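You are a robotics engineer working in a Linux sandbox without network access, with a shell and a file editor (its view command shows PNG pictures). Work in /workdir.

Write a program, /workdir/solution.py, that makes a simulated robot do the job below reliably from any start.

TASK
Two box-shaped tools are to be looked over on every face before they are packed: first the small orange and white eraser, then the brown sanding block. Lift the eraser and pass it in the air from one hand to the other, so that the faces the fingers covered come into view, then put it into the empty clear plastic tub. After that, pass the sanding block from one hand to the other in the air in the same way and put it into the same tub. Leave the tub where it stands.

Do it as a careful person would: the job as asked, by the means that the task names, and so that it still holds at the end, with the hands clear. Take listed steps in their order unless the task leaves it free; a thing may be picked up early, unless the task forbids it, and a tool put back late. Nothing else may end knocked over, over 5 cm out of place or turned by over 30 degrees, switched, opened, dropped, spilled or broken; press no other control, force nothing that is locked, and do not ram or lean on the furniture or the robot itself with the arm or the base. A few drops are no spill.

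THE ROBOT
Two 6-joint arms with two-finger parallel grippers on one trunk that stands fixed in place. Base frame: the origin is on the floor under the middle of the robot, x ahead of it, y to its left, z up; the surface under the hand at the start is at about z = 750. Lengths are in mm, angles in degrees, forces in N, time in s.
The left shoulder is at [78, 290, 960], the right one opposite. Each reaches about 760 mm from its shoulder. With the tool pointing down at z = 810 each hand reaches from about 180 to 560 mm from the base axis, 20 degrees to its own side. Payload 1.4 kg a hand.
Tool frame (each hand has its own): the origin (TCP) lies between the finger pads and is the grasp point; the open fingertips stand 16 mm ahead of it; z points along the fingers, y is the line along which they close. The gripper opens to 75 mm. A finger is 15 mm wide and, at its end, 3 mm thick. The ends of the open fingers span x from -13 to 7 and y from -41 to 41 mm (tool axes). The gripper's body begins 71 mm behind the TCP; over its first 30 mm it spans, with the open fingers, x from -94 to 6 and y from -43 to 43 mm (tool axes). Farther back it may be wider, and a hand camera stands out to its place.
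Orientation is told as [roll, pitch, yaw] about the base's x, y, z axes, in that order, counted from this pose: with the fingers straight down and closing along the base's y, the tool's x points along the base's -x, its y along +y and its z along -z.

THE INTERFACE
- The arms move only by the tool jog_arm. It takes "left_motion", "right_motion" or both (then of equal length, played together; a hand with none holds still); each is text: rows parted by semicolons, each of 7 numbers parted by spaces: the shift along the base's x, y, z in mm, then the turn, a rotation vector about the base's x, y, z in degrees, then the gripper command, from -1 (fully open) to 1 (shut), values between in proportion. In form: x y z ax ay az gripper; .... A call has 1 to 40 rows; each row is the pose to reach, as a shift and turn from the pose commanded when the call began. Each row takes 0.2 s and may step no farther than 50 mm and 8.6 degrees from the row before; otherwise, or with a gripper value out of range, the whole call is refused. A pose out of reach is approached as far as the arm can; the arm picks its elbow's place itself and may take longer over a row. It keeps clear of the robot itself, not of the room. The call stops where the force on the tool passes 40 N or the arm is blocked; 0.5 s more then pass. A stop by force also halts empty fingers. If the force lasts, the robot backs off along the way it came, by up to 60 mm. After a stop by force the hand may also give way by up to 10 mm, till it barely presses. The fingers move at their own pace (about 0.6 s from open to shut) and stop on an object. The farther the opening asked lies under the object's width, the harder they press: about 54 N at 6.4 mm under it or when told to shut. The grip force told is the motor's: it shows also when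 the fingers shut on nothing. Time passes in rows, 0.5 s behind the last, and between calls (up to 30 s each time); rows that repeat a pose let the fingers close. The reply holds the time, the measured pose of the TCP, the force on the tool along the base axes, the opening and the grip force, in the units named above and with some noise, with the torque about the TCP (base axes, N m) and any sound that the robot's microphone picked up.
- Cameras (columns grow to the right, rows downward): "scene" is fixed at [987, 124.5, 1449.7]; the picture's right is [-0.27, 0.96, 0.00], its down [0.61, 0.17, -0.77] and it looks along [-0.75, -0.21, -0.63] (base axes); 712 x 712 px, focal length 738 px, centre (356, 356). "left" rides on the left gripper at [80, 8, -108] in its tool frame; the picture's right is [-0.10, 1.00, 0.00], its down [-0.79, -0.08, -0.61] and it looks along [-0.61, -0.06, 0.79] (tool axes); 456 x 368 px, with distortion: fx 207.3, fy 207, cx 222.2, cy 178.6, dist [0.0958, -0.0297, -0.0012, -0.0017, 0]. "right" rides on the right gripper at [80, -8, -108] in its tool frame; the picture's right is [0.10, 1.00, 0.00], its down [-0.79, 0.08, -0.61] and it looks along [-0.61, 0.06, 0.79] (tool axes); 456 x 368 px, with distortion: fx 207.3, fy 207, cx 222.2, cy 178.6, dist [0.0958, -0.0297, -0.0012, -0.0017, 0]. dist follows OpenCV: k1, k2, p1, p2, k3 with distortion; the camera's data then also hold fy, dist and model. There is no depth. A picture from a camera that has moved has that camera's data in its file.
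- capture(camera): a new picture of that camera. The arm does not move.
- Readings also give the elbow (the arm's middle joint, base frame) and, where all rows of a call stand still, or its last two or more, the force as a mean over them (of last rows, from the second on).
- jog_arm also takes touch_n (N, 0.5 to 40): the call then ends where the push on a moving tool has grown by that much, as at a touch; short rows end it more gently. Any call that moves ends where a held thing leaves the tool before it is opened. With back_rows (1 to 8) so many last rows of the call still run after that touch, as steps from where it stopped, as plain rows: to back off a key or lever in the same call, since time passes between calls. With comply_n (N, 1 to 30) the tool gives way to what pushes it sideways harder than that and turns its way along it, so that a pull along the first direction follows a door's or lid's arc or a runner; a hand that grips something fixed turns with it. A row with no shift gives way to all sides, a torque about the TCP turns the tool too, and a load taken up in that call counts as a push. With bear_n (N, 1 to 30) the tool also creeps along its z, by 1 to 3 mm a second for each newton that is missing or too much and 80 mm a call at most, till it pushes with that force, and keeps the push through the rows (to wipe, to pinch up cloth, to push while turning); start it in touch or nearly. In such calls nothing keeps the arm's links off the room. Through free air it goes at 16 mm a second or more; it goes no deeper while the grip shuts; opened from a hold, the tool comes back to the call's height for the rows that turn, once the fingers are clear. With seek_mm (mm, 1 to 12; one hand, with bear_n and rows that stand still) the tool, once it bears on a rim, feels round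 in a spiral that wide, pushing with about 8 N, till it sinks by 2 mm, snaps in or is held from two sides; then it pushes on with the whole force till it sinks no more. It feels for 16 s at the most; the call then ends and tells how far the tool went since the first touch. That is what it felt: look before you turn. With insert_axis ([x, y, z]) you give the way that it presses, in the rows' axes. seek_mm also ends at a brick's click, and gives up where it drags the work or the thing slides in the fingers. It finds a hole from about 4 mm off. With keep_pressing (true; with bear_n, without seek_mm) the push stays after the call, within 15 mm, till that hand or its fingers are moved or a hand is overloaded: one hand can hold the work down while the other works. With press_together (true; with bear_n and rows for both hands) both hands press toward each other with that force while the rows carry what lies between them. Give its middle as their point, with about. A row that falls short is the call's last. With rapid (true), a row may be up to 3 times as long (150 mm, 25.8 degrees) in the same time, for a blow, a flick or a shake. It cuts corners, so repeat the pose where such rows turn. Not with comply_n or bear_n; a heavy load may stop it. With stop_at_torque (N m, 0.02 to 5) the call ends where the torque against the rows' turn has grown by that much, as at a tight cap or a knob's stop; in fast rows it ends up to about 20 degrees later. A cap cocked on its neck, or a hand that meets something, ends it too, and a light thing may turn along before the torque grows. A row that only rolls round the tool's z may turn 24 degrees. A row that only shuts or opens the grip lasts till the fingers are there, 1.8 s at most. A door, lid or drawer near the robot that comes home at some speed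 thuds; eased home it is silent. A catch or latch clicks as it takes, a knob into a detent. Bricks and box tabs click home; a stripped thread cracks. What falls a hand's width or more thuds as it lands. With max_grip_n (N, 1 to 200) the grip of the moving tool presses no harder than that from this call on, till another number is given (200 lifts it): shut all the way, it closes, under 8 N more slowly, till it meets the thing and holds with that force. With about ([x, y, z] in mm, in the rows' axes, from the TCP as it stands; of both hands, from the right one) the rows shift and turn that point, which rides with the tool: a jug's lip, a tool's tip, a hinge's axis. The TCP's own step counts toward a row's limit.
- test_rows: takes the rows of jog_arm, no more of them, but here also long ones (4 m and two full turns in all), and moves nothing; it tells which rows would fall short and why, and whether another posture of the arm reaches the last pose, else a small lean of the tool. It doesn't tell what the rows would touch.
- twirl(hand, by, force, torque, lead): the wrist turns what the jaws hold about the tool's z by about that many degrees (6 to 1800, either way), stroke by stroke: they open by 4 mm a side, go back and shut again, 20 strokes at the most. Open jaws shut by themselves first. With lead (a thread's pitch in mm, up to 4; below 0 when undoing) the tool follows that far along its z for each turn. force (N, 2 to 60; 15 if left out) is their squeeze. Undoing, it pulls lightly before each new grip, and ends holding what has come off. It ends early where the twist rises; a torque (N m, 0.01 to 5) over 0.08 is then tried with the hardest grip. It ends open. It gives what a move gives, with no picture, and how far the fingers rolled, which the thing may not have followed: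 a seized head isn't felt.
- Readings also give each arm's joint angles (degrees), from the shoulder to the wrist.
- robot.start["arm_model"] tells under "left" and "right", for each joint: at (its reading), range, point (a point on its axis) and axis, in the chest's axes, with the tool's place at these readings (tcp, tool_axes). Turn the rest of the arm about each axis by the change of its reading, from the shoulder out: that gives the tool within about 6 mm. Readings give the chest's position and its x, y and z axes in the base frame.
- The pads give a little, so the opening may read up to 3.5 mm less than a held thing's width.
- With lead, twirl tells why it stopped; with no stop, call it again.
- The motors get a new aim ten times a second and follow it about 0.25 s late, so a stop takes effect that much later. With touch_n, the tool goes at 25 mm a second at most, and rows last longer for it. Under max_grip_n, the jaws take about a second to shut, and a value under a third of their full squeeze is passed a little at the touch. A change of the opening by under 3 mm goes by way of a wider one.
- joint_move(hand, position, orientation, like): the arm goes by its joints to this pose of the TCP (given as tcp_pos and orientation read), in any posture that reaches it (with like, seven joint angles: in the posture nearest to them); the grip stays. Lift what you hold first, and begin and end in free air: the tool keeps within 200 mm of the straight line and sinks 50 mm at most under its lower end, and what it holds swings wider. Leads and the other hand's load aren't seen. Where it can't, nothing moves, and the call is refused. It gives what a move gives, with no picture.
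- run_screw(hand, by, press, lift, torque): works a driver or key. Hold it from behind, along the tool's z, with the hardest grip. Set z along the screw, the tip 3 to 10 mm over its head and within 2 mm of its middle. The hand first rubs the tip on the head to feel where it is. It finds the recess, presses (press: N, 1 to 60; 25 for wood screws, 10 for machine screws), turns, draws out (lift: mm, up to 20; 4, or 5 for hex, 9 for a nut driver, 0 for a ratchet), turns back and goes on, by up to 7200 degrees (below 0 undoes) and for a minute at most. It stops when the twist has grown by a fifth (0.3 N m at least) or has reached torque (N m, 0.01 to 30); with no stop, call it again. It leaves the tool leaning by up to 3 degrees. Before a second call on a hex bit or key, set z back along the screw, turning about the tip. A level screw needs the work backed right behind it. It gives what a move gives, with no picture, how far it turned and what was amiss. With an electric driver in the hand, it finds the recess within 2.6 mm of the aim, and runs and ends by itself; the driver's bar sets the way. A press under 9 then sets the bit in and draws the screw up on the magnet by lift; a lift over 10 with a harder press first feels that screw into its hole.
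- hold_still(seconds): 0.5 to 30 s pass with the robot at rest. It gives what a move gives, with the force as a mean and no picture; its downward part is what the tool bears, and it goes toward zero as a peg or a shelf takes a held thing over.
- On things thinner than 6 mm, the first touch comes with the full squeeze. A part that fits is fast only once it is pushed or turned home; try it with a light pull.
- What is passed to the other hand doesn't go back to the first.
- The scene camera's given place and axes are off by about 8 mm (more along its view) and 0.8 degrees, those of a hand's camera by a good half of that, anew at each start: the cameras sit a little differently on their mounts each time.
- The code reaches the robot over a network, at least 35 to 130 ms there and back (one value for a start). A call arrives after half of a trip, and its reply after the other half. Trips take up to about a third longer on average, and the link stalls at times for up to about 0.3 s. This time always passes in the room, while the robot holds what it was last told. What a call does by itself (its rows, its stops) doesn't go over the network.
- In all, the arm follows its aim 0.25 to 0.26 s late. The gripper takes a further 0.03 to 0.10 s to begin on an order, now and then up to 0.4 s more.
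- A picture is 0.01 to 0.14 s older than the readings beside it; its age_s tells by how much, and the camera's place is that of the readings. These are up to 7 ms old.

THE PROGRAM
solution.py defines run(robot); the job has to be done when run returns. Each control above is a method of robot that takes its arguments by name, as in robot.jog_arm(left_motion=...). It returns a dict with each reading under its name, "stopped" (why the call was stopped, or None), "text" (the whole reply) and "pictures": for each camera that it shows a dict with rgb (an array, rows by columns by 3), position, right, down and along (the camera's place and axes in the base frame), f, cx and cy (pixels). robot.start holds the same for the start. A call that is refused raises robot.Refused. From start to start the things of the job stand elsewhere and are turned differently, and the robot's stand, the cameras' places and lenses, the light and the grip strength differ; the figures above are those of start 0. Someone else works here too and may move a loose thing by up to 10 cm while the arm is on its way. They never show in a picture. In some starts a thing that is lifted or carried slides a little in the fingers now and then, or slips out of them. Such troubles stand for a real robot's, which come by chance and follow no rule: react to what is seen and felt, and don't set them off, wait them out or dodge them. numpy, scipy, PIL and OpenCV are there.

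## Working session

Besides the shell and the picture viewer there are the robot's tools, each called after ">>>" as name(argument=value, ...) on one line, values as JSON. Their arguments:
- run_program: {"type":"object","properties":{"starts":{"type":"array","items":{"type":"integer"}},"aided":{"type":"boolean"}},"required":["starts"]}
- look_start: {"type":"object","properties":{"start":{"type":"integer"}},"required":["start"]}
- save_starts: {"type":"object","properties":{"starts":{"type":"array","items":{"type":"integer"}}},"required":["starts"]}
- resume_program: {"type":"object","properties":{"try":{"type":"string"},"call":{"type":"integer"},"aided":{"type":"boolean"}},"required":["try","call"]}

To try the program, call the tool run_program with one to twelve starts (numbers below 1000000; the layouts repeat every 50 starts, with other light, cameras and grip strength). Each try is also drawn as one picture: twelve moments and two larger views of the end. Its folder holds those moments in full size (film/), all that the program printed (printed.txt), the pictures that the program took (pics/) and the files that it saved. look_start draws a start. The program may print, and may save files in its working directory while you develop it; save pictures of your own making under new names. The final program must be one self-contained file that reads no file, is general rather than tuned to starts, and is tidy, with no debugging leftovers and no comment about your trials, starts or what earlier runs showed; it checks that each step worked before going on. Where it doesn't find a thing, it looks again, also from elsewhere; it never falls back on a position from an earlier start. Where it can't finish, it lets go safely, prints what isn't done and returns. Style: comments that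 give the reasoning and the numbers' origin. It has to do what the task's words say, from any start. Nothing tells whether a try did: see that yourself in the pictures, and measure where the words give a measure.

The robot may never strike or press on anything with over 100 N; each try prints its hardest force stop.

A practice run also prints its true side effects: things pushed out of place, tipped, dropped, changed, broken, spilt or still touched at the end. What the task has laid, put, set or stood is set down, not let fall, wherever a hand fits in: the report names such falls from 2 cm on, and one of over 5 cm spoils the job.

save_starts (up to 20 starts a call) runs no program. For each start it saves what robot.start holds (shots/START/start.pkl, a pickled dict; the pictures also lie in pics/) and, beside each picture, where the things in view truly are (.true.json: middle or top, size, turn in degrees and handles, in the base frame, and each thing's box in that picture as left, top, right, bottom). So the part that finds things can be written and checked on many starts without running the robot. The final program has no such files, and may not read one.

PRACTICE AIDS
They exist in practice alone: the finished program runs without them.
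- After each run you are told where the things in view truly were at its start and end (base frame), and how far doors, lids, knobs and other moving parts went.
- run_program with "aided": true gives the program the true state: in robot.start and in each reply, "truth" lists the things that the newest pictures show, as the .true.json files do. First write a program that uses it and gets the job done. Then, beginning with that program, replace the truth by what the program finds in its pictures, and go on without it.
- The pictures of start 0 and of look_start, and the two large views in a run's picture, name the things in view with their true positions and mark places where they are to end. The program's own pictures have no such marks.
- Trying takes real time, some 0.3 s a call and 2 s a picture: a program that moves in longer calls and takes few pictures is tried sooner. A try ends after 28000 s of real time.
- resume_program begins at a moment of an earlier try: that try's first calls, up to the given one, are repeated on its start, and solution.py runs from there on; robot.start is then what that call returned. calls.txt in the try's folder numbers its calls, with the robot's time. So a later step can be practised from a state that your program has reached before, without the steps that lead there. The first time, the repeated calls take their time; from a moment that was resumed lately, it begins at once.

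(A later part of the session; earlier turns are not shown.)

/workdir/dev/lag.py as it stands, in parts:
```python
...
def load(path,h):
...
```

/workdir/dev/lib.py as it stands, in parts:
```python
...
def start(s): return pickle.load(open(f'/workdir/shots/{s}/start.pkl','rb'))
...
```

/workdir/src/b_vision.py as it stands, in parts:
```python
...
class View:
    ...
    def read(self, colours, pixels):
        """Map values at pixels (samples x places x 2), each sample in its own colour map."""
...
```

```bash
cd /workdir; ls; ls src dev runs; cat src/a_head.py
```

```text
dev
pics
runs
shots
solution.py
src
start0
dev:
a.jpg
b.jpg
cam.py
col.py
f1.py
f2.py
fing.pkl
kin.py
lag.py
lib.py
m0.jpg
m12.jpg
m18.jpg
m24.jpg
m30.jpg
m36.jpg
m6.jpg
mont.py
probe_base.py
search.py
search2.py
summ.py
t_mount.py
t_scene.py

runs:
003_start0
004_start0
004_start1
004_start7
005_start0
005_start1
005_start17
005_start25
005_start3
005_start37
005_start7
005_start9

src:
a_head.py
b_vision.py
"""Pass an eraser and then a sanding block from hand to hand and set both down in a tub.

One hand picks a box up by its two sides, near one end.  The other takes the free end by
top and bottom, so every face that was covered comes into view, and stands the box in the tub.

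The arms are soft and their readings are off by some millimetres and degrees, so each grasp
and each setting down is steered by the camera of the hand that does it: an outline model of
the thing is fitted to the picture, which gives the thing's pose relative to the fingers.

Poses are 4 x 4 matrices in the base frame.  Lengths are in mm, angles in radians (written
as so many DEG).  A box's own axes are x along its length, y across it and z through it.
"""
import itertools

import cv2
import numpy as np
from scipy.ndimage import gaussian_filter1d
from scipy.spatial import cKDTree
from scipy.spatial.transform import Rotation

DEG = np.pi / 180
X, Y, Z = np.eye(3)
TABLE_Z = 750.0                       # from the robot's description
SIDE = {"left": 1, "right": -1}       # sign of y on each arm's side
OTHER = {"left": "right", "right": "left"}


class Trouble(Exception):
    """A step did not work; the text says which."""


# ---------------------------------------------------------------- poses

def rot(vector):
    return Rotation.from_rotvec(np.array(vector, float)).as_matrix()


def rotvec(matrix):
    return Rotation.from_matrix(np.array(matrix[..., :3, :3])).as_rotvec()


def pose(axes=np.eye(3), place=(0, 0, 0)):
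    """Pose, or stack of poses, from axes and origin."""
    axes, place = np.asarray(axes, float), np.asarray(place, float)
    result = np.zeros(np.broadcast_shapes(axes.shape[:-2], place.shape[:-1]) + (4, 4))
    result[..., :3, :3], result[..., :3, 3], result[..., 3, 3] = axes, place, 1
    return result


def inverse(p):
    return np.linalg.inv(p)


def carry(p, points):
    """Points given in the frame p (or in each of a stack of frames), told in p's parent frame."""
    return points @ np.swapaxes(p[..., :3, :3], -1, -2) + p[..., None, :3, 3]


def nudged(p, shift=(0, 0, 0), turn=(0, 0, 0)):
    """p shifted along and turned about the parent's axes; the turn is about p's own origin."""
    return pose(rot(turn) @ p[:3, :3], p[:3, 3] + shift)


def difference(a, b):
    """Shift and turn that take pose a to pose b."""
    return b[:3, 3] - a[:3, 3], rotvec(b[:3, :3] @ a[:3, :3].T)


def unit(v):
    return v / np.maximum(np.linalg.norm(v, axis=-1, keepdims=True), 1e-9)


def frame(x, z):
    """Axes with this z and with x as near the given one as may be."""
    z = unit(np.array(z, float))
    y = unit(np.cross(z, x))
    return np.column_stack([np.cross(y, z), y, z])


def turn_onto(a, b):
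    """Shortest turn that takes the unit vector a to the unit vector b."""
    return unit(np.cross(a, b)) * np.arccos(np.clip(a @ b, -1, 1))


def upper_side(p):
    """Index and direction of the axis of p that points most nearly up."""
    index = int(np.argmax(np.abs(p[2, :3])))
    return index, p[:3, index] * np.sign(p[2, index])


DOWN = np.diag([-1.0, 1.0, -1.0])     # tool axes at orientation [0, 0, 0]
```

```bash
cd /workdir; cat src/b_vision.py
```

```text
# ---------------------------------------------------------------- the gripper's shape

# Side view of a finger in tool axes: z, x of its slanting back edge, thickness.  The front
# edge is straight, at x = 7.  Tip and body are as described; the rest is measured in pictures.
FINGER = np.array([(16, -6, 3), (2, -19, 5), (-12, -31, 8), (-25, -43, 14),
                   (-45, -72, 23), (-52, -90, 26), (-71, -94, 26)], float)
FINGER_FRONT, FINGER_TIP = 7.0, 16.0
FULL_OPENING = 75.0

# Edges of the left gripper's fingers as its camera sees them, triangulated from pictures at
# several openings: (side in y, outer or inner edge, corners as x, distance from the pad, z).
# The right gripper is the mirror image.
FINGER_EDGES = (
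    (-1, 1, [(5.8, 2.3, 15.9), (6.4, 7.1, -11.3), (6.1, 25.7, -52.9), (5.4, 26.4, -59.9)]),
    (-1, -1, [(-4.5, -0.1, 17.8), (-18.3, 0.1, 2.7), (-42.5, 2.0, -24.9)]),
    (1, 1, [(6.5, 2.3, 15.8), (6.3, 7.2, -12.4), (5.2, 23.3, -50.4), (3.4, 24.1, -67.8)]),
    (1, -1, [(-3.6, 0.1, 13.8), (-18.0, 0.2, 0.5), (-41.9, 1.5, -26.1)]))


def corners(low, high):
    return np.array(list(itertools.product(*zip(low, high))), float)


def gripper_pieces(opening):
    """The gripper as convex pieces, each given by its corners in tool axes."""
    pieces = [corners((-94, -50, -101), (FINGER_FRONT, 50, -62))]
    for side in (-1, 1):
        rings = [[(x, side * (opening / 2 + t), z) for x in (back, FINGER_FRONT) for t in (0, thick)]
                 for z, back, thick in FINGER]
        pieces += [np.array(a + b) for a, b in zip(rings, rings[1:])]
    return pieces


# ---------------------------------------------------------------- pictures

ORANGE, PALE, DARK = range(3)


class View:
    """A picture, the pose of its camera, and the colour maps in which edges are sought."""

    def __init__(self, picture, camera):
        self.camera = camera
        self.lens = np.array([[picture["f"], 0, picture["cx"]],
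                              [0, picture.get("fy", picture["f"]), picture["cy"]], [0, 0, 1]])
        self.dist = np.array(picture.get("dist", np.zeros(5)), float)
        r, g, b = cv2.split(cv2.GaussianBlur(picture["rgb"].astype(np.float32), (0, 0), 0.6))
        # R - G is two to five times as high on cork and sleeve as on the wood and shows
        # little of the cork's grain; the bound by G - B keeps pure red things out.
        # Blue is low on the wood and high on white rubber and on the tub's plastic.
        orange = np.clip(np.minimum(r - g, 2 * (g - b)), 0, None)
        self.maps = np.array([orange, b, 255 - (r + g + b) / 3])
        self.height, self.width = r.shape
        self.hidden = np.zeros(r.shape, np.uint8)
        self.wrist = None      # a hand camera's pose errs about this point; None for a fixed one

    def depth(self, points):
        return (points - self.camera[:3, 3]) @ self.camera[:3, 2]

    def pixels(self, points):
        local = (points - self.camera[:3, 3]) @ self.camera[:3, :3]
        # The lens formula folds back far outside the picture, so such points are held at its rim.
        flat = local[..., :2] / np.maximum(local[..., 2:], 1.0)
        flat /= np.maximum(np.linalg.norm(flat, axis=-1, keepdims=True) / 1.7, 1)
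        x, y = flat[..., 0], flat[..., 1]
        k1, k2, p1, p2, k3 = self.dist
        r2 = x * x + y * y
        gain = 1 + r2 * (k1 + r2 * (k2 + r2 * k3))
        bent = np.stack([x * gain + 2 * p1 * x * y + p2 * (r2 + 2 * x * x),
                         y * gain + 2 * p2 * x * y + p1 * (r2 + 2 * y * y)], -1)
        return bent * np.diag(self.lens)[:2] + self.lens[:2, 2]

    def ray(self, pixel):
        """Line of sight through a pixel, scaled to one mm of depth."""
        flat = cv2.undistortPoints(np.array(pixel, float).reshape(1, 1, 2), self.lens, self.dist)
        return self.camera[:3, :3] @ np.append(flat.ravel(), 1)

    def on_level(self, pixel, z):
        ray = self.ray(pixel)
        return self.camera[:3, 3] + ray * (z - self.camera[2, 3]) / min(ray[2], -1e-3)

    def cover(self, pieces, margin=2):
        """Mask of what these convex pieces hide, widened by a margin in pixels."""
        mask = np.zeros_like(self.hidden)
        for piece in pieces:
            piece = piece[self.depth(piece) > 10]
            if len(piece) >= 3:
                cv2.fillConvexPoly(mask, cv2.convexHull(np.rint(self.pixels(piece)).astype(np.int32)), 1)
        return cv2.dilate(mask, np.ones((2 * margin + 1,) * 2, np.uint8))

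    def clear(self, pixels, mask):
        u, v = np.rint(pixels).astype(int).T
        inside = (u > 2) & (v > 2) & (u < self.width - 3) & (v < self.height - 3)
        return inside & (mask[np.clip(v, 0, self.height - 1), np.clip(u, 0, self.width - 1)] == 0)

    def read(self, colours, pixels):
        """Map values at pixels (samples x places x 2), each sample in its own colour map."""
        values = np.zeros(pixels.shape[:-1], np.float32)
        for colour in np.unique(colours):
            rows = colours == colour
            values[rows] = cv2.remap(self.maps[colour], pixels[rows].astype(np.float32), None,
                                     cv2.INTER_LINEAR, borderMode=cv2.BORDER_REPLICATE)
        return values


# ---------------------------------------------------------------- fitting outlines

STEP, CREASE, LINE = range(3)     # colour falls outward; colour changes either way; a bright line
LINE_WIDTH = 5.0                  # of the tub's rim and of the seam round its floor, as pictured


class Outline:
    """Points on the edges that a model shows to a camera, in the model's own axes.

    inward leads from each point across the face that it borders, to that face's far edge."""

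    def __init__(self):
        self.points, self.along, self.inward = (np.zeros((0, 3)) for _ in range(3))
        self.colour, self.kind = np.zeros(0, int), np.zeros(0, int)

    def add(self, start, end, inward, colour, kind, spacing):
        count = max(2, int(round(np.linalg.norm(end - start) / spacing)))
        share = (np.arange(count)[:, None] + 0.5) / count
        self.points = np.vstack([self.points, start + share * (end - start)])
        self.along = np.vstack([self.along, np.tile(unit(end - start), (count, 1))])
        self.inward = np.vstack([self.inward, np.tile(inward, (count, 1))])
        self.colour = np.append(self.colour, [colour] * count)
        self.kind = np.append(self.kind, [kind] * count)


class Traced:
    """An outline at a pose as it falls in a picture, without the points that are hidden."""

    def __init__(self, view, model, at, in_front=None):
        outline = model.outline(carry(inverse(at), view.camera[None, :3, 3])[0])
        world = carry(at, outline.points)
        pixels = view.pixels(world)
        mask = view.hidden if in_front is None else view.hidden | view.cover(
            [carry(at, piece) for piece in in_front], 3)
        keep = view.clear(pixels, mask) & (view.depth(world) > 20)
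        self.share_shown = keep.mean() if len(keep) else 0.0
        self.points, self.pixels = outline.points[keep], pixels[keep]
        self.colour, self.kind = outline.colour[keep], outline.kind[keep]
        self.along = unit(view.pixels(carry(at, self.points + outline.along[keep])) - self.pixels)
        normal = self.along[:, ::-1] * (1, -1)
        across = ((view.pixels(carry(at, self.points + outline.inward[keep])) - self.pixels)
                  * normal).sum(1)
        self.normal = normal * np.where(across > 0, -1, 1)[:, None]      # points outward
        self.face_width = np.abs(across)
        self.scale = view.lens[0, 0] / view.depth(world[keep])           # pixels per mm

    def contrast(self, view, shifts):
        """How well the outline, moved by each of these pixel shifts, parts thing from ground."""
        use = self.kind != CREASE
        if use.sum() < 6:
            return np.zeros(len(shifts))
        line = (self.kind[use] == LINE)[:, None]
        reach = np.where(line, LINE_WIDTH * self.scale[use, None], 2.5) * self.normal[use]
        middle = self.pixels[use, None] + shifts
        inner, centre, outer = (view.read(self.colour[use], middle + k * reach[:, None])
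                                for k in (-1, 0, 1))
        high = np.where(line, centre, inner)
        low = np.where(line, (inner + outer) / 2, outer)
        # Capped, so that many fair edges count for more than a few strong ones.
        cap = np.where(line, 0.08, np.where(self.colour[use, None] == DARK, 0.04, 0.4))
        return (np.clip((high - low) / (high + low + 10), -cap / 2, cap) / cap).mean(0)

    def edges(self, view, radius):
        """For each point: the offset of the best edge along its normal, and that edge's strength.

        Strength is about 1 for a plain edge and 0 where there is none."""
        line = self.kind == LINE
        pitch = np.where(line, np.maximum(0.5, LINE_WIDTH * self.scale / 8), 0.5)
        count = int(2 * radius) + 12
        offsets = np.arange(-count, count + 1) * pitch[:, None]
        track = self.pixels[:, None] + offsets[..., None] * self.normal[:, None]
        profile = np.mean([view.read(self.colour, track + k * self.along[:, None])
                           for k in (-1.5, 0, 1.5)], 0)
        level = gaussian_filter1d(profile, 4, axis=1)
        fall = -gaussian_filter1d(profile, 1.5, axis=1, order=1)
        ridge = -gaussian_filter1d(profile, 3.5, axis=1, order=2)
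        response = np.where(line[:, None], ridge, np.where((self.kind == CREASE)[:, None], abs(fall), fall))
        plain = np.where(line[:, None], 0.002 * level,
                         np.where((self.colour == DARK)[:, None], 1.5, 0.06 * level + 0.4))
        peak = np.zeros(response.shape, bool)
        peak[:, 1:-1] = (response[:, 1:-1] > response[:, :-2]) & (response[:, 1:-1] >= response[:, 2:])
        steps = np.abs(np.arange(-count, count + 1)) / (2 * radius)
        # An edge nearer to the far side of a narrow face belongs to that side.
        peak &= (steps <= 1) & (line[:, None] | (offsets > -self.face_width[:, None] / 2))
        best = np.argmax(np.where(peak, response * np.exp(-steps ** 2), -1), 1).clip(1, 2 * count - 1)
        rows = np.arange(len(best))
        a, b, c = (response[rows, best + k] for k in (-1, 0, 1))
        fine = np.clip(0.5 * (a - c) / np.minimum(a - 2 * b + c, -1e-6), -0.5, 0.5)
        strength = np.where(peak[rows, best], np.clip(b / plain[rows, best], 0, 1), 0)
        return offsets[rows, best] + fine * pitch, strength, pitch


def slide(view, model, guesses, reach, in_front=None):
    """The guesses, each moved across the picture by up to reach pixels to where it suits best."""
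    span = np.arange(-reach, reach + 1, 2.0)
    shifts = np.array(list(itertools.product(span, span)))
    found = []
    for guess in guesses:
        score = Traced(view, model, guess, in_front).contrast(view, shifts)
        middle = guess[:3, 3]
        ray = view.ray(view.pixels(middle) + shifts[np.argmax(score)])
        found.append((score.max(), pose(guess[:3, :3], view.camera[:3, 3] + ray * view.depth(middle))))
    return sorted(found, key=lambda item: -item[0])


def refine(view, model, at, prior, in_front=None, radii=(6, 4, 3, 2, 2, 1.5)):
    """Pull a pose onto the picture's edges.  prior(pose) gives its doubts in standard deviations.

    Returns the pose and the share of the outline that then lies on an edge."""
    probes = np.diag([0.05] * 3 + [1e-3] * 3)
    for radius in radii:
        traced = Traced(view, model, at, in_front)
        if len(traced.points) < 12:
            return at, 0.0
        offset, strength, pitch = traced.edges(view, radius)
        target = traced.pixels + offset[:, None] * traced.normal

        def misses(p):
            apart = ((view.pixels(carry(p, traced.points)) - target) * traced.normal).sum(1)
            return np.concatenate([apart / (2 * pitch), prior(p)])

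        for _ in range(3):
            miss = misses(at)
            slope = np.column_stack([(misses(nudged(at, d[:3], d[3:])) - miss) / d.max() for d in probes])
            weight = np.ones(len(miss))
            weight[:len(offset)] = strength ** 2 / (1 + (miss[:len(offset)] / (0.35 * radius)) ** 2)
            step = -np.linalg.solve(slope.T @ (weight[:, None] * slope) + np.diag([1e-3] * 3 + [1.0] * 3),
                                    slope.T @ (weight * miss))
            at = nudged(at, step[:3], step[3:])
    traced = Traced(view, model, at, in_front)
    use = (traced.kind != CREASE) & ((traced.face_width > 3) | (traced.kind == LINE))
    if use.sum() < 10:
        return at, 0.0
    quality = traced.edges(view, 1.5)[1][use].mean()
    return at, quality * min(1.0, traced.share_shown / 0.3)


def near(guess, shift, turn):
    """Prior: the pose is the guess, give or take this shift and turn."""
    def prior(p):
        moved, turned = difference(guess, p)
        return np.concatenate([moved / shift, turned / turn])
    return prior


def resting(view, guess, height):
    """Prior: the thing lies level, with the same side up as the guess and its origin at this height."""
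    index, up = upper_side(guess)
    sign = up @ guess[:3, index]
    # The description gives the scene camera's error as 8 mm and 0.8 degrees, a hand's as some
    # mm and 2 to 6 degrees.
    pivot, slack = (view.camera[:3, 3], (8, 1 * DEG)) if view.wrist is None else (view.wrist, (6, 4 * DEG))

    def prior(p):
        normal = sign * p[:3, index]
        rise = (pivot - p[:3, 3]) @ normal - (pivot[2] - height)
        return np.array([rise / slack[0], normal[0] / slack[1], normal[1] / slack[1]])
    return prior


# ---------------------------------------------------------------- models

class Fingers:
    def __init__(self, side, opening):
        self.shape = Outline()
        for finger, outer, edge in FINGER_EDGES:
            sign = finger * SIDE[side]
            points = (np.array(edge) + (0, opening / 2, 0)) * (1, sign, 1)
            for start, end in zip(points, points[1:]):
                self.shape.add(start, end, -20 * outer * sign * Y, DARK, STEP, 2.5)

    def outline(self, eye):
        return self.shape


class Box:
    """A box with rounded edges, made of coloured stretches along its length.

    A stretch is (from x, to x, colour, what its low and high end look like): "face" for an end
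    face in the same colour, "edge" where the colour just stops, None where no edge is sought."""

    def __init__(self, name, size, rounding, stretches):
        self.name, self.size, self.rounding, self.stretches = name, np.array(size, float), rounding, stretches
        self.corners = corners(-self.size / 2, self.size / 2)

    def outline(self, eye):
        shape = Outline()
        for low_x, high_x, colour, ends in self.stretches:
            low, high = -self.size / 2, self.size / 2
            low[0], high[0] = low_x, high_x
            faces = [(axis, sign, ends[sign > 0] if axis == 0 else "face")
                     for axis in range(3) for sign in (-1, 1)]
            for pair in itertools.combinations(faces, 2):
                if pair[0][0] != pair[1][0] and pair[0][2] and pair[1][2]:
                    self._add_edge(shape, eye, low, high, colour, pair)
        return shape

    def _add_edge(self, shape, eye, low, high, colour, pair):
        run = 3 - pair[0][0] - pair[1][0]
        middle, normals, shown, core = (low + high) / 2, [], [], np.zeros(3)
        for axis, sign, look in pair:
            middle[axis] = high[axis] if sign > 0 else low[axis]
            normals.append(sign * np.eye(3)[axis])
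            shown.append(look == "face" and sign * (eye[axis] - middle[axis]) > 0)
            core -= self.rounding * normals[-1]
        if not any(shown):
            return
        along = np.eye(3)[run]
        if all(shown):
            bulge = unit(normals[0] + normals[1])
        else:                           # the line of sight grazes the rounded edge
            bulge = unit(np.cross(along, eye - middle))
            bulge *= np.sign(bulge @ (normals[0] + normals[1]))
        if pair[0][2] == "face":
            middle = middle + core + self.rounding * bulge
        # Of two faces that meet in a crease, the narrower in the picture bounds the search.
        widths = [(high - low)[pair[1 - i][0]] for i in (0, 1)]
        seen = [widths[i] * (unit(eye - middle) @ normals[i]) if shown[i] else np.inf for i in (0, 1)]
        face = int(np.argmin(seen))
        half = along * ((high - low)[run] / 2 - self.rounding - 1)
        shape.add(middle - half, middle + half, -normals[1 - face] * widths[face], colour,
                  CREASE if all(shown) else STEP, self.size[0] / 28)


# Sizes are those of the things; rounding and the sleeve's ends are measured in pictures.
ERASER = Box("eraser", (62, 22, 12), 0.8,
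             [(-29.5, 9.0, ORANGE, ("edge", "edge")), (9.0, 31.0, PALE, (None, "face"))])
BLOCK = Box("sanding block", (110, 62, 30), 2.5, [(-55.0, 55.0, ORANGE, ("face", "face"))])


class Tub:
    """The tub, with its origin under the middle of its floor and x along its length."""
    name = "tub"
    HEIGHT, FLOOR = 70.0, 2.0
    # Half length, half width, corner radius and height of the two pale lines, as pictured.
    RIM, SEAM = (92.5, 62.5, 21.0, 68.0), (82.0, 52.0, 15.0, 2.0)

    def __init__(self):
        self.shape = Outline()
        for line, spacing in ((self.RIM, 7), (self.SEAM, 14)):
            ring = self.ring(line)
            for start, end in zip(ring, np.roll(ring, -1, 0)):
                self.shape.add(start, end, -(start + end) * (0.1, 0.1, 0), PALE, LINE, spacing)

    @staticmethod
    def ring(line):
        length, width, radius, z = line
        points = []
        for quarter, (sx, sy) in enumerate(((1, 1), (-1, 1), (-1, -1), (1, -1))):
            for angle in (90 * quarter + np.array([0, 45, 90])) * DEG:
                points.append((sx * (length - radius) + radius * np.cos(angle),
                               sy * (width - radius) + radius * np.sin(angle), z))
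        return np.array(points)

    def outline(self, eye):
        return self.shape


TUB = Tub()


# ---------------------------------------------------------------- finding things

AREA = ((230, -620), (780, 620))      # x and y of what the two arms can reach on the table
SEEN = 0.6                            # share of an outline that must lie on edges


def in_area(point):
    return bool(np.all(point[:2] > AREA[0]) and np.all(point[:2] < AREA[1]))


def orange_spots(view, box):
    """Pixels at the middle of orange patches of about this box's size, cut at many levels."""
    smooth = cv2.GaussianBlur(view.maps[ORANGE], (0, 0), 1.0) * (view.hidden == 0)
    length = box.stretches[0][1] - box.stretches[0][0]
    spots = []
    for level in np.geomspace(110, 9, 12):
        count, _, stats, middles = cv2.connectedComponentsWithStats((smooth > level).astype(np.uint8))
        for index in np.flatnonzero(stats[1:, cv2.CC_STAT_AREA] > 40) + 1:
            place = view.on_level(middles[index], TABLE_Z + box.size[2] / 2)
            scale = view.lens[0, 0] / max(view.depth(place), 1)
            share = stats[index, cv2.CC_STAT_AREA] / scale ** 2 / (length * box.size[1])
            if in_area(place) and 0.25 < share < 2.0 and all(
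                    np.linalg.norm(middles[index] - spot) > 0.15 * length * scale for spot in spots):
                spots.append(middles[index])
    return spots


def settle(view, model, guess, height, reach=0):
    """Fit a thing that lies level with its origin at this height: (quality, pose)."""
    prior = resting(view, guess, height)
    if reach:
        guess = slide(view, model, [nudged(guess, turn=a * DEG * Z) for a in (-8, -4, 0, 4, 8)], reach)[0][1]
    at, quality = refine(view, model, guess, prior)
    # A fit that needs the camera to be much farther off than it can be is a look-alike.
    return quality - 0.15 * max(0.0, np.abs(prior(at)).max() - 2.5), at


def find_box(view, box):
    """Best fit of a box that lies flat, on a long side or on an end: (quality, pose)."""
    stretch = (box.stretches[0][0] + box.stretches[0][1]) / 2
    turns = np.arange(0, 180 if stretch == 0 else 360, 15) * DEG
    guesses = []
    for spot in orange_spots(view, box):
        for lying in (np.eye(3), rot(90 * DEG * X), rot(90 * DEG * Y)):
            height = TABLE_Z + np.abs(lying[2]) @ box.size / 2
            place = view.on_level(spot, height + stretch * lying[2, 0])
            tries = [pose(rot(turn * Z) @ lying, place) @ pose(place=-stretch * X) for turn in turns]
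            reach = 2 * int(np.clip(box.size[0] / 16 * view.lens[0, 0] / view.depth(place), 2, 10))
            guesses += [(score, at, height) for score, at in slide(view, box, tries, reach)[:2]]
    guesses.sort(key=lambda item: -item[0])
    fits = [settle(view, box, at, height) for _, at, height in guesses[:6]]
    return max(fits, key=lambda fit: fit[0], default=(0.0, None))


def find_tub(view):
    """Best fit of the tub: (quality, pose).  Its rim is sought in a plan view at rim height."""
    cell = 2.5
    xs, ys = (np.arange(AREA[0][i] - 60, AREA[1][i], cell) for i in (0, 1))
    grid = np.stack(np.broadcast_arrays(xs[:, None], ys, TABLE_Z + TUB.RIM[3]), -1)
    pixels = view.pixels(grid)
    plan = np.log(view.read(np.full(len(xs), PALE), pixels) + 15)
    lines = cv2.morphologyEx(cv2.GaussianBlur(plan, (0, 0), 0.8), cv2.MORPH_TOPHAT, np.ones((7, 7)))
    lines = np.minimum(lines, 0.15) * view.clear(pixels.reshape(-1, 2), view.hidden).reshape(lines.shape)
    guesses = []
    for turn in np.arange(0, 180, 6) * DEG:
        ring = np.rint((TUB.ring(TUB.RIM) @ rot(turn * Z).T)[:, ::-1][:, 1:] / cell + 50).astype(np.int32)
        thin, wide = (cv2.polylines(np.zeros((101, 101), np.float32), [ring], True, 1, w) for w in (2, 8))
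        score = cv2.filter2D(lines, -1, thin / thin.sum() - wide / wide.sum(), borderType=cv2.BORDER_CONSTANT)
        for _ in range(2):
            i, j = np.unravel_index(np.argmax(score), score.shape)
            guesses.append((score[i, j], pose(rot(turn * Z), (xs[i], ys[j], TABLE_Z))))
            score[max(i - 12, 0):i + 12, max(j - 12, 0):j + 12] = 0
    guesses.sort(key=lambda item: -item[0])
    return max((settle(view, TUB, at, TABLE_Z) for _, at in guesses[:6]), key=lambda fit: fit[0])


def fit_mount(picture, given, side, opening):
    """Where a hand's camera truly sits in tool axes, from the fingers in its picture.

    Returns (quality, mount).  The given mount is off by about 4 mm and half a degree."""
    view, fingers = View(picture, given), Fingers(side, opening)
    depths = [pose(place=d * given[:3, 2]) for d in np.arange(-12, 13, 3)]
    spread = [nudged(p, a * given[:3, 0] + b * given[:3, 1]) for p in depths for a in (-5, 0, 5) for b in (-5, 0, 5)]
    doubt = near(given, 4, 0.5 * DEG)
    fits = [refine(view, fingers, at, lambda p: doubt(inverse(p) @ given), radii=(4, 3, 2, 1.5, 1.5))
            for _, at in slide(view, fingers, spread, 4)[:3]]
    at, quality = max(fits, key=lambda fit: fit[1])
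    return quality, inverse(at) @ given
```

```bash
cd /workdir; cat dev/lib.py; cat dev/kin.py; cat dev/t_mount.py; cat dev/t_scene.py; cat dev/probe_base.py
```

```text
import sys,pickle,json,glob,time,numpy as np,cv2
np.set_printoptions(precision=1,suppress=True,linewidth=200)
for f in sorted(glob.glob('/workdir/src/[a-y]_*.py')): exec(compile(open(f).read(),f,'exec'))
def campose(p): return pose(Rotation.from_matrix(np.c_[p['right'],p['down'],p['along']]).as_matrix(),p['position'])
def start(s): return pickle.load(open(f'/workdir/shots/{s}/start.pkl','rb'))
def truth(s): return {x['name']:x for x in json.load(open(f'/workdir/shots/{s}/pics/000_scene.true.json'))['things']}
def yaw(p): return np.degrees(np.arctan2(p[1,0],p[0,0]))
def draw(pic,view,items,sc=2,crop=None):
    im=cv2.resize((255*(pic['rgb'][...,::-1]/255.)**0.75).astype(np.uint8),None,fx=sc,fy=sc,interpolation=cv2.INTER_CUBIC)
    for model,at,fr in items:
        if at is None: continue
        t=Traced(view,model,at,fr)
        if not len(t.points): continue
        o,s,_=t.edges(view,1.5)
        for p,k,st in zip(t.pixels,t.kind,s): cv2.circle(im,tuple(np.rint((p+.5)*sc-.5).astype(int)),1,(255,255,0) if k==CREASE else (0,255,0) if st>.5 else (0,0,255),-1)
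    return im
def tile(ims,cols,out='/workdir/dev/a.jpg'):
    ims=list(ims)
    while len(ims)%cols: ims.append(ims[0]*0)
    cv2.imwrite(out,np.vstack([np.hstack(ims[i:i+cols]) for i in range(0,len(ims),cols)]))
def ori(o): return Rotation.from_euler('xyz',o,degrees=True).as_matrix()@DOWN
def toolpose(st,h): return pose(ori(st[h+'_orientation']),st[h+'_tcp_pos'])
def given(st,h): return inverse(toolpose(st,h))@campose(st['pictures'][h])
import numpy as np, pickle
from scipy.spatial.transform import Rotation as Rot
def rotm(v):
    v=np.asarray(v,float); a=np.linalg.norm(v)
    if a<1e-12: return np.eye(3)
    k=v/a; K=np.array([[0,-k[2],k[1]],[k[2],0,-k[0]],[-k[1],k[0],0]])
    return np.eye(3)+np.sin(a)*K+(1-np.cos(a))*K@K
def rotv(R): return Rot.from_matrix(R).as_rotvec()
IDX=[0,1,3,4,5,6]
class Arm:
    def __init__(s,start,side):
        m=start['arm_model'][side]; C=np.array(start['chest axes']).T; c=np.array(start['chest position'])
        s.q0=np.radians(np.array(m['at'])[IDX]); s.lim=np.radians(np.array(m['range'])[IDX])
        s.pt=np.array(m['point'])[IDX]@C.T+c; ax=np.array(m['axis'])[IDX]@C.T; s.ax=ax/np.linalg.norm(ax,axis=1)[:,None]
        s.p0=C@np.array(m['tcp'])+c; s.R0=Rot.from_matrix(C@np.array(m['tool_axes']).T).as_matrix()
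    def fk(s,q):
        R=np.eye(3);t=np.zeros(3);pts=[];axs=[]
        for i in range(6):
            pts.append(R@s.pt[i]+t);axs.append(R@s.ax[i])
            Ri=rotm(s.ax[i]*(q[i]-s.q0[i])); t=t+R@(s.pt[i]-Ri@s.pt[i]); R=R@Ri
        return R@s.p0+t,R@s.R0,np.array(pts),np.array(axs)
    def ik(s,p,R,q=None,n=40):
        q=np.array(s.q0 if q is None else q,float)
        for _ in range(n):
            pp,RR,pts,axs=s.fk(q)
            e=np.r_[p-pp,200*rotv(R@RR.T)]
            if np.linalg.norm(e)<0.3: return q,True
            J=np.vstack([np.cross(axs,pp-pts).T,200*axs.T])
            dq=np.linalg.solve(J.T@J+25*np.eye(6),J.T@e)
            dq*=min(1,0.5/np.abs(dq).max())
            q=np.clip(q+dq,s.lim[:,0],s.lim[:,1])
        return q,False
    def margin(s,q): return np.degrees(np.minimum(q-s.lim[:,0],s.lim[:,1]-q))
from lib import *
D={'left':[],'right':[]}; Q=[]
for s in range(40):
    st=start(s)
    for h in D:
        g=given(st,h); q,m=fit_mount(st['pictures'][h],g,h,st[h+'_opening']); d,r=difference(g,m); D[h].append(np.r_[d,r/DEG]); Q.append(q)
        if s in (0,1,3,7,9,17,25,37):
            log=pickle.load(open(f'../runs/005_start{s}/log.pkl','rb')); pic=[r['pictures'][h] for t,r in log if t=='cal' and h in r['pictures']][0]
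            q2,m2=fit_mount(pic,g,h,75); print(s,h,'%.2f %.2f'%(q,q2),difference(g,m2)[0],difference(g,m2)[1]/DEG,'tcp diff',(m@inverse(m2))[:3,3])
np.set_printoptions(precision=2)
for h in D: print(h,np.mean(D[h],0),np.std(D[h],0),abs(np.array(D[h])).max(0))
print(np.sort(Q)[:10])
from lib import *
for s in range(40):
    st=start(s); T=truth(s); pic=st['pictures']['scene']; v=View(pic,campose(pic)); row=[]; t0=time.time()
    for n,f in (('eraser',lambda:find_box(v,ERASER)),('sanding block',lambda:find_box(v,BLOCK)),('scrap tub',lambda:find_tub(v))):
        q,at=f()
        if at is None: row.append('NONE'); continue
        c=np.array(T[n]['centre'])-(0,0,35*(n=='scrap tub'))
        row.append('%.2f %4.0f%4.0f%4.0f y%5.1f u%d'%(q,*(at[:3,3]-c),(yaw(at)-T[n]['yaw']+90)%180-90,upper_side(at)[0]))
    print('%2d'%s,' | '.join(row),'%.1fs'%(time.time()-t0))
import numpy as np, pickle, time
from scipy.spatial.transform import Rotation as Rot
R_DOWN=np.diag([-1.,1,-1])
def rotm(v): return Rot.from_rotvec(v).as_matrix()
def rotv(R): return Rot.from_matrix(R).as_rotvec()
def ori(o): return Rot.from_euler('xyz',o,degrees=True).as_matrix()@R_DOWN
LOG=[]
class P:
    def __init__(s,robot):
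        s.r=robot; s.st=robot.start; s.grip={'left':-1,'right':-1}; LOG.append(('start',robot.start))
    def pose(s,h): return np.array(s.st[h+'_tcp_pos']),ori(s.st[h+'_orientation'])
    def call(s,name,tag='',**k):
        r=getattr(s.r,name)(**k); LOG.append((tag or name,r))
        if 'left_tcp_pos' in r: s.st=r
        return r
    def show(s,h,tag=''):
        r=s.st; print(tag,'t',r['t'],r[h+'_tcp_pos'],r[h+'_orientation'],'F',r[h+'_force'],'op',r[h+'_opening'],r[h+'_gripper_force'],r[h+'_joint angles'],r['stopped'],list(r.get('pictures',{})))
    def shift(s,h,d,w=(0,0,0),step=35,n=None,hold=0,tag='',**k):
        d=np.array(d,float); w=np.array(w,float)
        n=n or int(max(1,np.ceil(np.linalg.norm(d)/step),np.ceil(np.linalg.norm(w)/7)))
        rows=[np.r_[d*i/n,w*i/n,s.grip[h]] for i in list(range(1,n+1))+[n]*hold]
        r=s.call('jog_arm',tag,**{h+'_motion':';'.join(' '.join('%.2f'%x for x in r) for r in rows)},**k); s.show(h,tag); return r
    def goto(s,h,p,R,**k):
        p0,R0=s.pose(h); return s.shift(h,np.array(p)-p0,np.degrees(rotv(R@R0.T)),**k)
    def save(s): pickle.dump(LOG,open('log.pkl','wb'))
def down(yaw): return rotm([0,0,np.radians(yaw)])@R_DOWN
```

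View /workdir/start0/pics/000_scene.png

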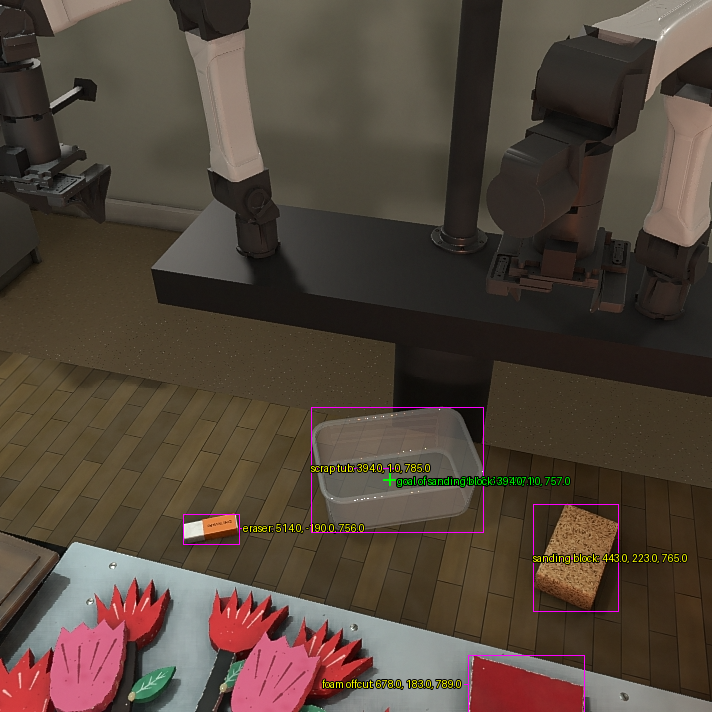

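```bash
cd /workdir; cat solution.py; python3 - <<'E'
import pickle,json,numpy as np
st=pickle.load(open('shots/0/start.pkl','rb'))
print(st.keys())
print(json.dumps(st['arm_model']))
print(open('shots/0/pics/000_scene.true.json').read()[:2500])
log=pickle.load(open('runs/005_start0/log.pkl','rb'))
for t,r in log: print(t,list(r.get('pictures',{})),r.get('t'))
print(log[3][1]['text'])
E
```

```text
import numpy as np, pickle, time
from scipy.spatial.transform import Rotation as Rot
R_DOWN=np.diag([-1.,1,-1])
def rotm(v): return Rot.from_rotvec(v).as_matrix()
def rotv(R): return Rot.from_matrix(R).as_rotvec()
def ori(o): return Rot.from_euler('xyz',o,degrees=True).as_matrix()@R_DOWN
LOG=[]
class P:
    def __init__(s,robot):
        s.r=robot; s.st=robot.start; s.grip={'left':-1,'right':-1}; LOG.append(('start',robot.start))
    def pose(s,h): return np.array(s.st[h+'_tcp_pos']),ori(s.st[h+'_orientation'])
    def call(s,name,tag='',**k):
        r=getattr(s.r,name)(**k); LOG.append((tag or name,r))
        if 'left_tcp_pos' in r: s.st=r
        return r
    def show(s,h,tag=''):
        r=s.st; print(tag,'t',r['t'],r[h+'_tcp_pos'],r[h+'_orientation'],'F',r[h+'_force'],'op',r[h+'_opening'],r[h+'_gripper_force'],r[h+'_joint angles'],r['stopped'],list(r.get('pictures',{})))
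    def shift(s,h,d,w=(0,0,0),step=35,n=None,hold=0,tag='',**k):
        d=np.array(d,float); w=np.array(w,float)
        n=n or int(max(1,np.ceil(np.linalg.norm(d)/step),np.ceil(np.linalg.norm(w)/7)))
        rows=[np.r_[d*i/n,w*i/n,s.grip[h]] for i in list(range(1,n+1))+[n]*hold]
        r=s.call('jog_arm',tag,**{h+'_motion':';'.join(' '.join('%.2f'%x for x in r) for r in rows)},**k); s.show(h,tag); return r
    def goto(s,h,p,R,**k):
        p0,R0=s.pose(h); return s.shift(h,np.array(p)-p0,np.degrees(rotv(R@R0.T)),**k)
    def save(s): pickle.dump(LOG,open('log.pkl','wb'))
def down(yaw): return rotm([0,0,np.radians(yaw)])@R_DOWN
IDX=[0,1,3,4,5,6]
class Arm:
    def __init__(s,start,side):
        m=start['arm_model'][side]; C=np.array(start['chest axes']).T; c=np.array(start['chest position'])
        s.q0=np.radians(np.array(m['at'])[IDX]); s.lim=np.radians(np.array(m['range'])[IDX])
        s.pt=np.array(m['point'])[IDX]@C.T+c; ax=np.array(m['axis'])[IDX]@C.T; s.ax=ax/np.linalg.norm(ax,axis=1)[:,None]
        s.p0=C@np.array(m['tcp'])+c; s.R0=Rot.from_matrix(C@np.array(m['tool_axes']).T).as_matrix()
    def fk(s,q):
        R=np.eye(3);t=np.zeros(3);pts=[];axs=[]
        for i in range(6):
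            pts.append(R@s.pt[i]+t);axs.append(R@s.ax[i])
            Ri=rotm(s.ax[i]*(q[i]-s.q0[i])); t=t+R@(s.pt[i]-Ri@s.pt[i]); R=R@Ri
        return R@s.p0+t,R@s.R0,np.array(pts),np.array(axs)
    def ik(s,p,R,q=None,n=40):
        q=np.array(s.q0 if q is None else q,float)
        for _ in range(n):
            pp,RR,pts,axs=s.fk(q)
            e=np.r_[p-pp,200*rotv(R@RR.T)]
            if np.linalg.norm(e)<0.3: return q,True
            J=np.vstack([np.cross(axs,pp-pts).T,200*axs.T])
            dq=np.linalg.solve(J.T@J+25*np.eye(6),J.T@e)
            dq*=min(1,0.5/np.abs(dq).max())
            q=np.clip(q+dq,s.lim[:,0],s.lim[:,1])
        return q,False
    def margin(s,q): return np.degrees(np.minimum(q-s.lim[:,0],s.lim[:,1]-q))
OUT=[]
def show(s,h,tag=''):
    r=s.st; OUT.append(' '.join(map(str,(tag,'t',r['t'],r[h+'_tcp_pos'],r[h+'_orientation'],'F',r[h+'_force'],'op',r[h+'_opening'],r['stopped']))))
P.show=show
def call(s,name,tag='',**k):
    r=getattr(s.r,name)(**k); r['args']=k; LOG.append((tag or name,r))
    if 'left_tcp_pos' in r: s.st=r
    return r
P.call=call
def jmove(p,arms,goal,tag=''):
    paths={}
    for h,(pp,R) in goal.items():
        a=arms[h]; q0=np.radians(np.array(p.st[h+'_joint angles'])[IDX]); q1,ok=a.ik(np.array(pp,float),R,None,n=100)
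        paths[h]=(q0,q1)
    for n in range(2,40):
        out={};good=True
        for h,(q0,q1) in paths.items():
            a=arms[h]; p0,R0=a.fk(q0)[:2]; rows=[];pl,Rl=p0,R0
            for i in range(1,n+1):
                pi,Ri=a.fk(q0+(q1-q0)*i/n)[:2]
                if np.linalg.norm(pi-pl)>35 or np.degrees(np.linalg.norm(rotv(Ri@Rl.T)))>7: good=False
                pl,Rl=pi,Ri
                rows.append(np.r_[pi-p0,np.degrees(rotv(Ri@R0.T)),p.grip[h]])
            out[h+'_motion']=';'.join(' '.join('%.2f'%x for x in r) for r in rows)
        if good: break
    r=p.call('jog_arm',tag,**out)
    for h in goal: p.show(h,tag)
def frame(x,z):
    x=np.array(x,float);z=np.array(z,float);z/=np.linalg.norm(z);x-=z*(x@z);x/=np.linalg.norm(x)
    return np.c_[x,np.cross(z,x),z]
def best(a,c,yaw):
    o=[]
    for y in (yaw,yaw+180):
        q,ok=a.ik(c,down(y),n=100); o.append((abs(q[5])+10*(not ok),y))
    return down(min(o)[1])
def run(robot):
    p=P(robot); arms={h:Arm(robot.start,h) for h in ('left','right')}
    T={x['name']:x for x in robot.start['truth']}
    jmove(p,arms,{'left':([480,300,1000],frame([0,0,-1],[1,0,0])),'right':([480,-300,1000],frame([0,0,-1],[1,0,0]))})
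    for h in ('left','right'): p.call('capture','cal',camera=h)
    for h,name,off,hs in (('right','eraser',15,(110,45,22)),('left','sanding block',20,(120,75,45))):
        c=np.array(T[name]['centre']); R=best(arms[h],c+[0,0,100],T[name]['yaw'])
        for i,z in enumerate(hs):
            if i==0: jmove(p,arms,{h:(c-off*R[:,0]+[0,0,z],R)})
            else: p.goto(h,c-off*R[:,0]+[0,0,z],R,step=15)
            r=p.call('capture',name,camera=h)
        if h=='right':
            for k in range(7): p.shift(h,[0,0,-4],tag='down')
            p.call('capture','touch',camera=h)
        p.shift(h,[0,0,140])
        c=np.array(T['scrap tub']['centre']); R=best(arms[h],c+[0,0,130],T['scrap tub']['yaw'])
        jmove(p,arms,{h:(c+[0,0,150],R)}); p.call('capture','scrap tub',camera=h)
        p.goto(h,c+[0,0,85],R); p.call('capture','scrap tub',camera=h)
        p.shift(h,[0,0,80])
        jmove(p,arms,{h:([330,380*(1 if h=='left' else -1),990],R_DOWN)})
    p.save(); open('out.txt','w').write('\n'.join(OUT))
dict_keys(['stopped', 'text', 't', 'left_tcp_pos', 'left_orientation', 'left_force', 'left_wrist_torque', 'left_opening', 'left_gripper_force', 'left_joint angles', 'left_elbow', 'right_tcp_pos', 'right_orientation', 'right_force', 'right_wrist_torque', 'right_opening', 'right_gripper_force', 'right_joint angles', 'right_elbow', 'chest position', 'chest axes', 'pictures', 'arm_model'])
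{"left": {"at": [28.63, 11.65, 0.0, 84.47, 83.62, 89.62, 28.52], "range": [[-148.0, 173.0], [-88.0, 118.0], [0.0, 0.0], [2.0, 175.0], [-88.0, 88.0], [2.0, 178.0], [-118.0, 118.0]], "point": [[60.0, 300.0, -40.9], [77.5, 290.4, 0.0], [77.5, 290.4, 0.0], [124.3, 264.9, 258.6], [343.7, 145.0, 292.1], [378.7, 126.0, 218.3], [344.1, 144.6, 182.8]], "axis": [[0.0, 0.0, -1.0], [0.4792, 0.8777, 0.0], [0.0, 0.0, 0.0], [0.4792, 0.8777, 0.0], [0.4792, 0.8777, 0.0], [0.8777, -0.4792, 0.0047], [-0.001, 0.0081, 1.0]], "slides": [false, false, false, false, false, false, false], "tcp": [300.2, 143.7, 51.8], "tool_axes": [[-1.0, 0.002, -0.001], [0.002, 1.0, -0.0081], [0.001, -0.0081, -1.0]]}, "right": {"at": [-31.78, 4.96, 0.0, 92.79, 82.06, 90.62, -31.6], "range": [[-148.0, 173.0], [-88.0, 118.0], [0.0, 0.0], [2.0, 175.0], [-88.0, 88.0], [2.0, 178.0], [-118.0, 118.0]], "point": [[60.0, -300.0, -40.9], [77.0, -310.5, 0.0], [77.0, -310.5, 0.0], [96.4, -322.5, 263.0], [309.7, -454.6, 289.4], [343.5, -475.6, 215.5], [309.8, -455.2, 180.1]], "axis": [[0.0, 0.0, 1.0], [0.5266, 0.8501, 0.0], [0.0, 0.0, 0.0], [0.5266, 0.8501, 0.0], [0.5266, 0.8501, 0.0], [-0.8501, 0.5266, -0.0032], [-0.003, -0.0109, -0.9999]], "slides": [false, false, false, false, false, false, false], "tcp": [265.4, -456.5, 49.2], "tool_axes": [[-1.0, 0.003, 0.003], [0.003, 0.9999, -0.0109], [-0.003, -0.0109, -0.9999]]}}
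{"time_s": 0.0, "things": [{"name": "eraser", "centre": [514.0, -190.0, 756.0], "size": [62.0, 22.0, 12.0], "yaw": -60.0, "tilt": 0, "foot_top_z": [750.0, 762.0], "box": [183, 514, 239, 544]}, {"name": "scrap tub", "centre": [394.0, 1.0, 785.0], "size": [190.0, 130.0, 70.0], "yaw": -64.0, "tilt": 0, "foot_top_z": [750.0, 820.0], "box": [311, 407, 483, 532]}, {"name": "sanding block", "centre": [443.0, 223.0, 765.0], "size": [110.0, 62.0, 30.0], "yaw": -13.0, "tilt": 0, "foot_top_z": [750.0, 780.0], "box": [533, 504, 618, 611]}, {"name": "foam offcut", "centre": [678.0, 183.0, 789.0], "size": [142.0, 103.0, 15.0], "yaw": 3.0, "tilt": 0, "foot_top_z": [782.0, 797.0], "box": [468, 655, 584, 712]}]}
start ['scene', 'right', 'left'] 0.0
jog_arm [] 3.7
cal ['left'] None
cal ['right'] None
jog_arm [] 7.6
eraser ['right'] None
jog_arm [] 9.3
eraser ['right'] None
jog_arm [] 10.5
eraser ['right'] None
down [] 11.3
down [] 12.1
down [] 12.9
down [] 13.7
down [] 14.5
down [] 15.2
down [] 16.0
touch ['right'] None
jog_arm [] 17.6
jog_arm [] 23.1
scrap tub ['right'] None
jog_arm [] 24.4
scrap tub ['right'] None
jog_arm [] 25.7
jog_arm [] 29.7
jog_arm [] 32.9
sanding block ['left'] None
jog_arm [] 34.4
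sanding block ['left'] None
jog_arm [] 35.6
sanding block ['left'] None
jog_arm [] 37.1
jog_arm [] 39.3
scrap tub ['left'] None
jog_arm [] 40.6
scrap tub ['left'] None
jog_arm [] 41.7
jog_arm [] 45.1
taken
```

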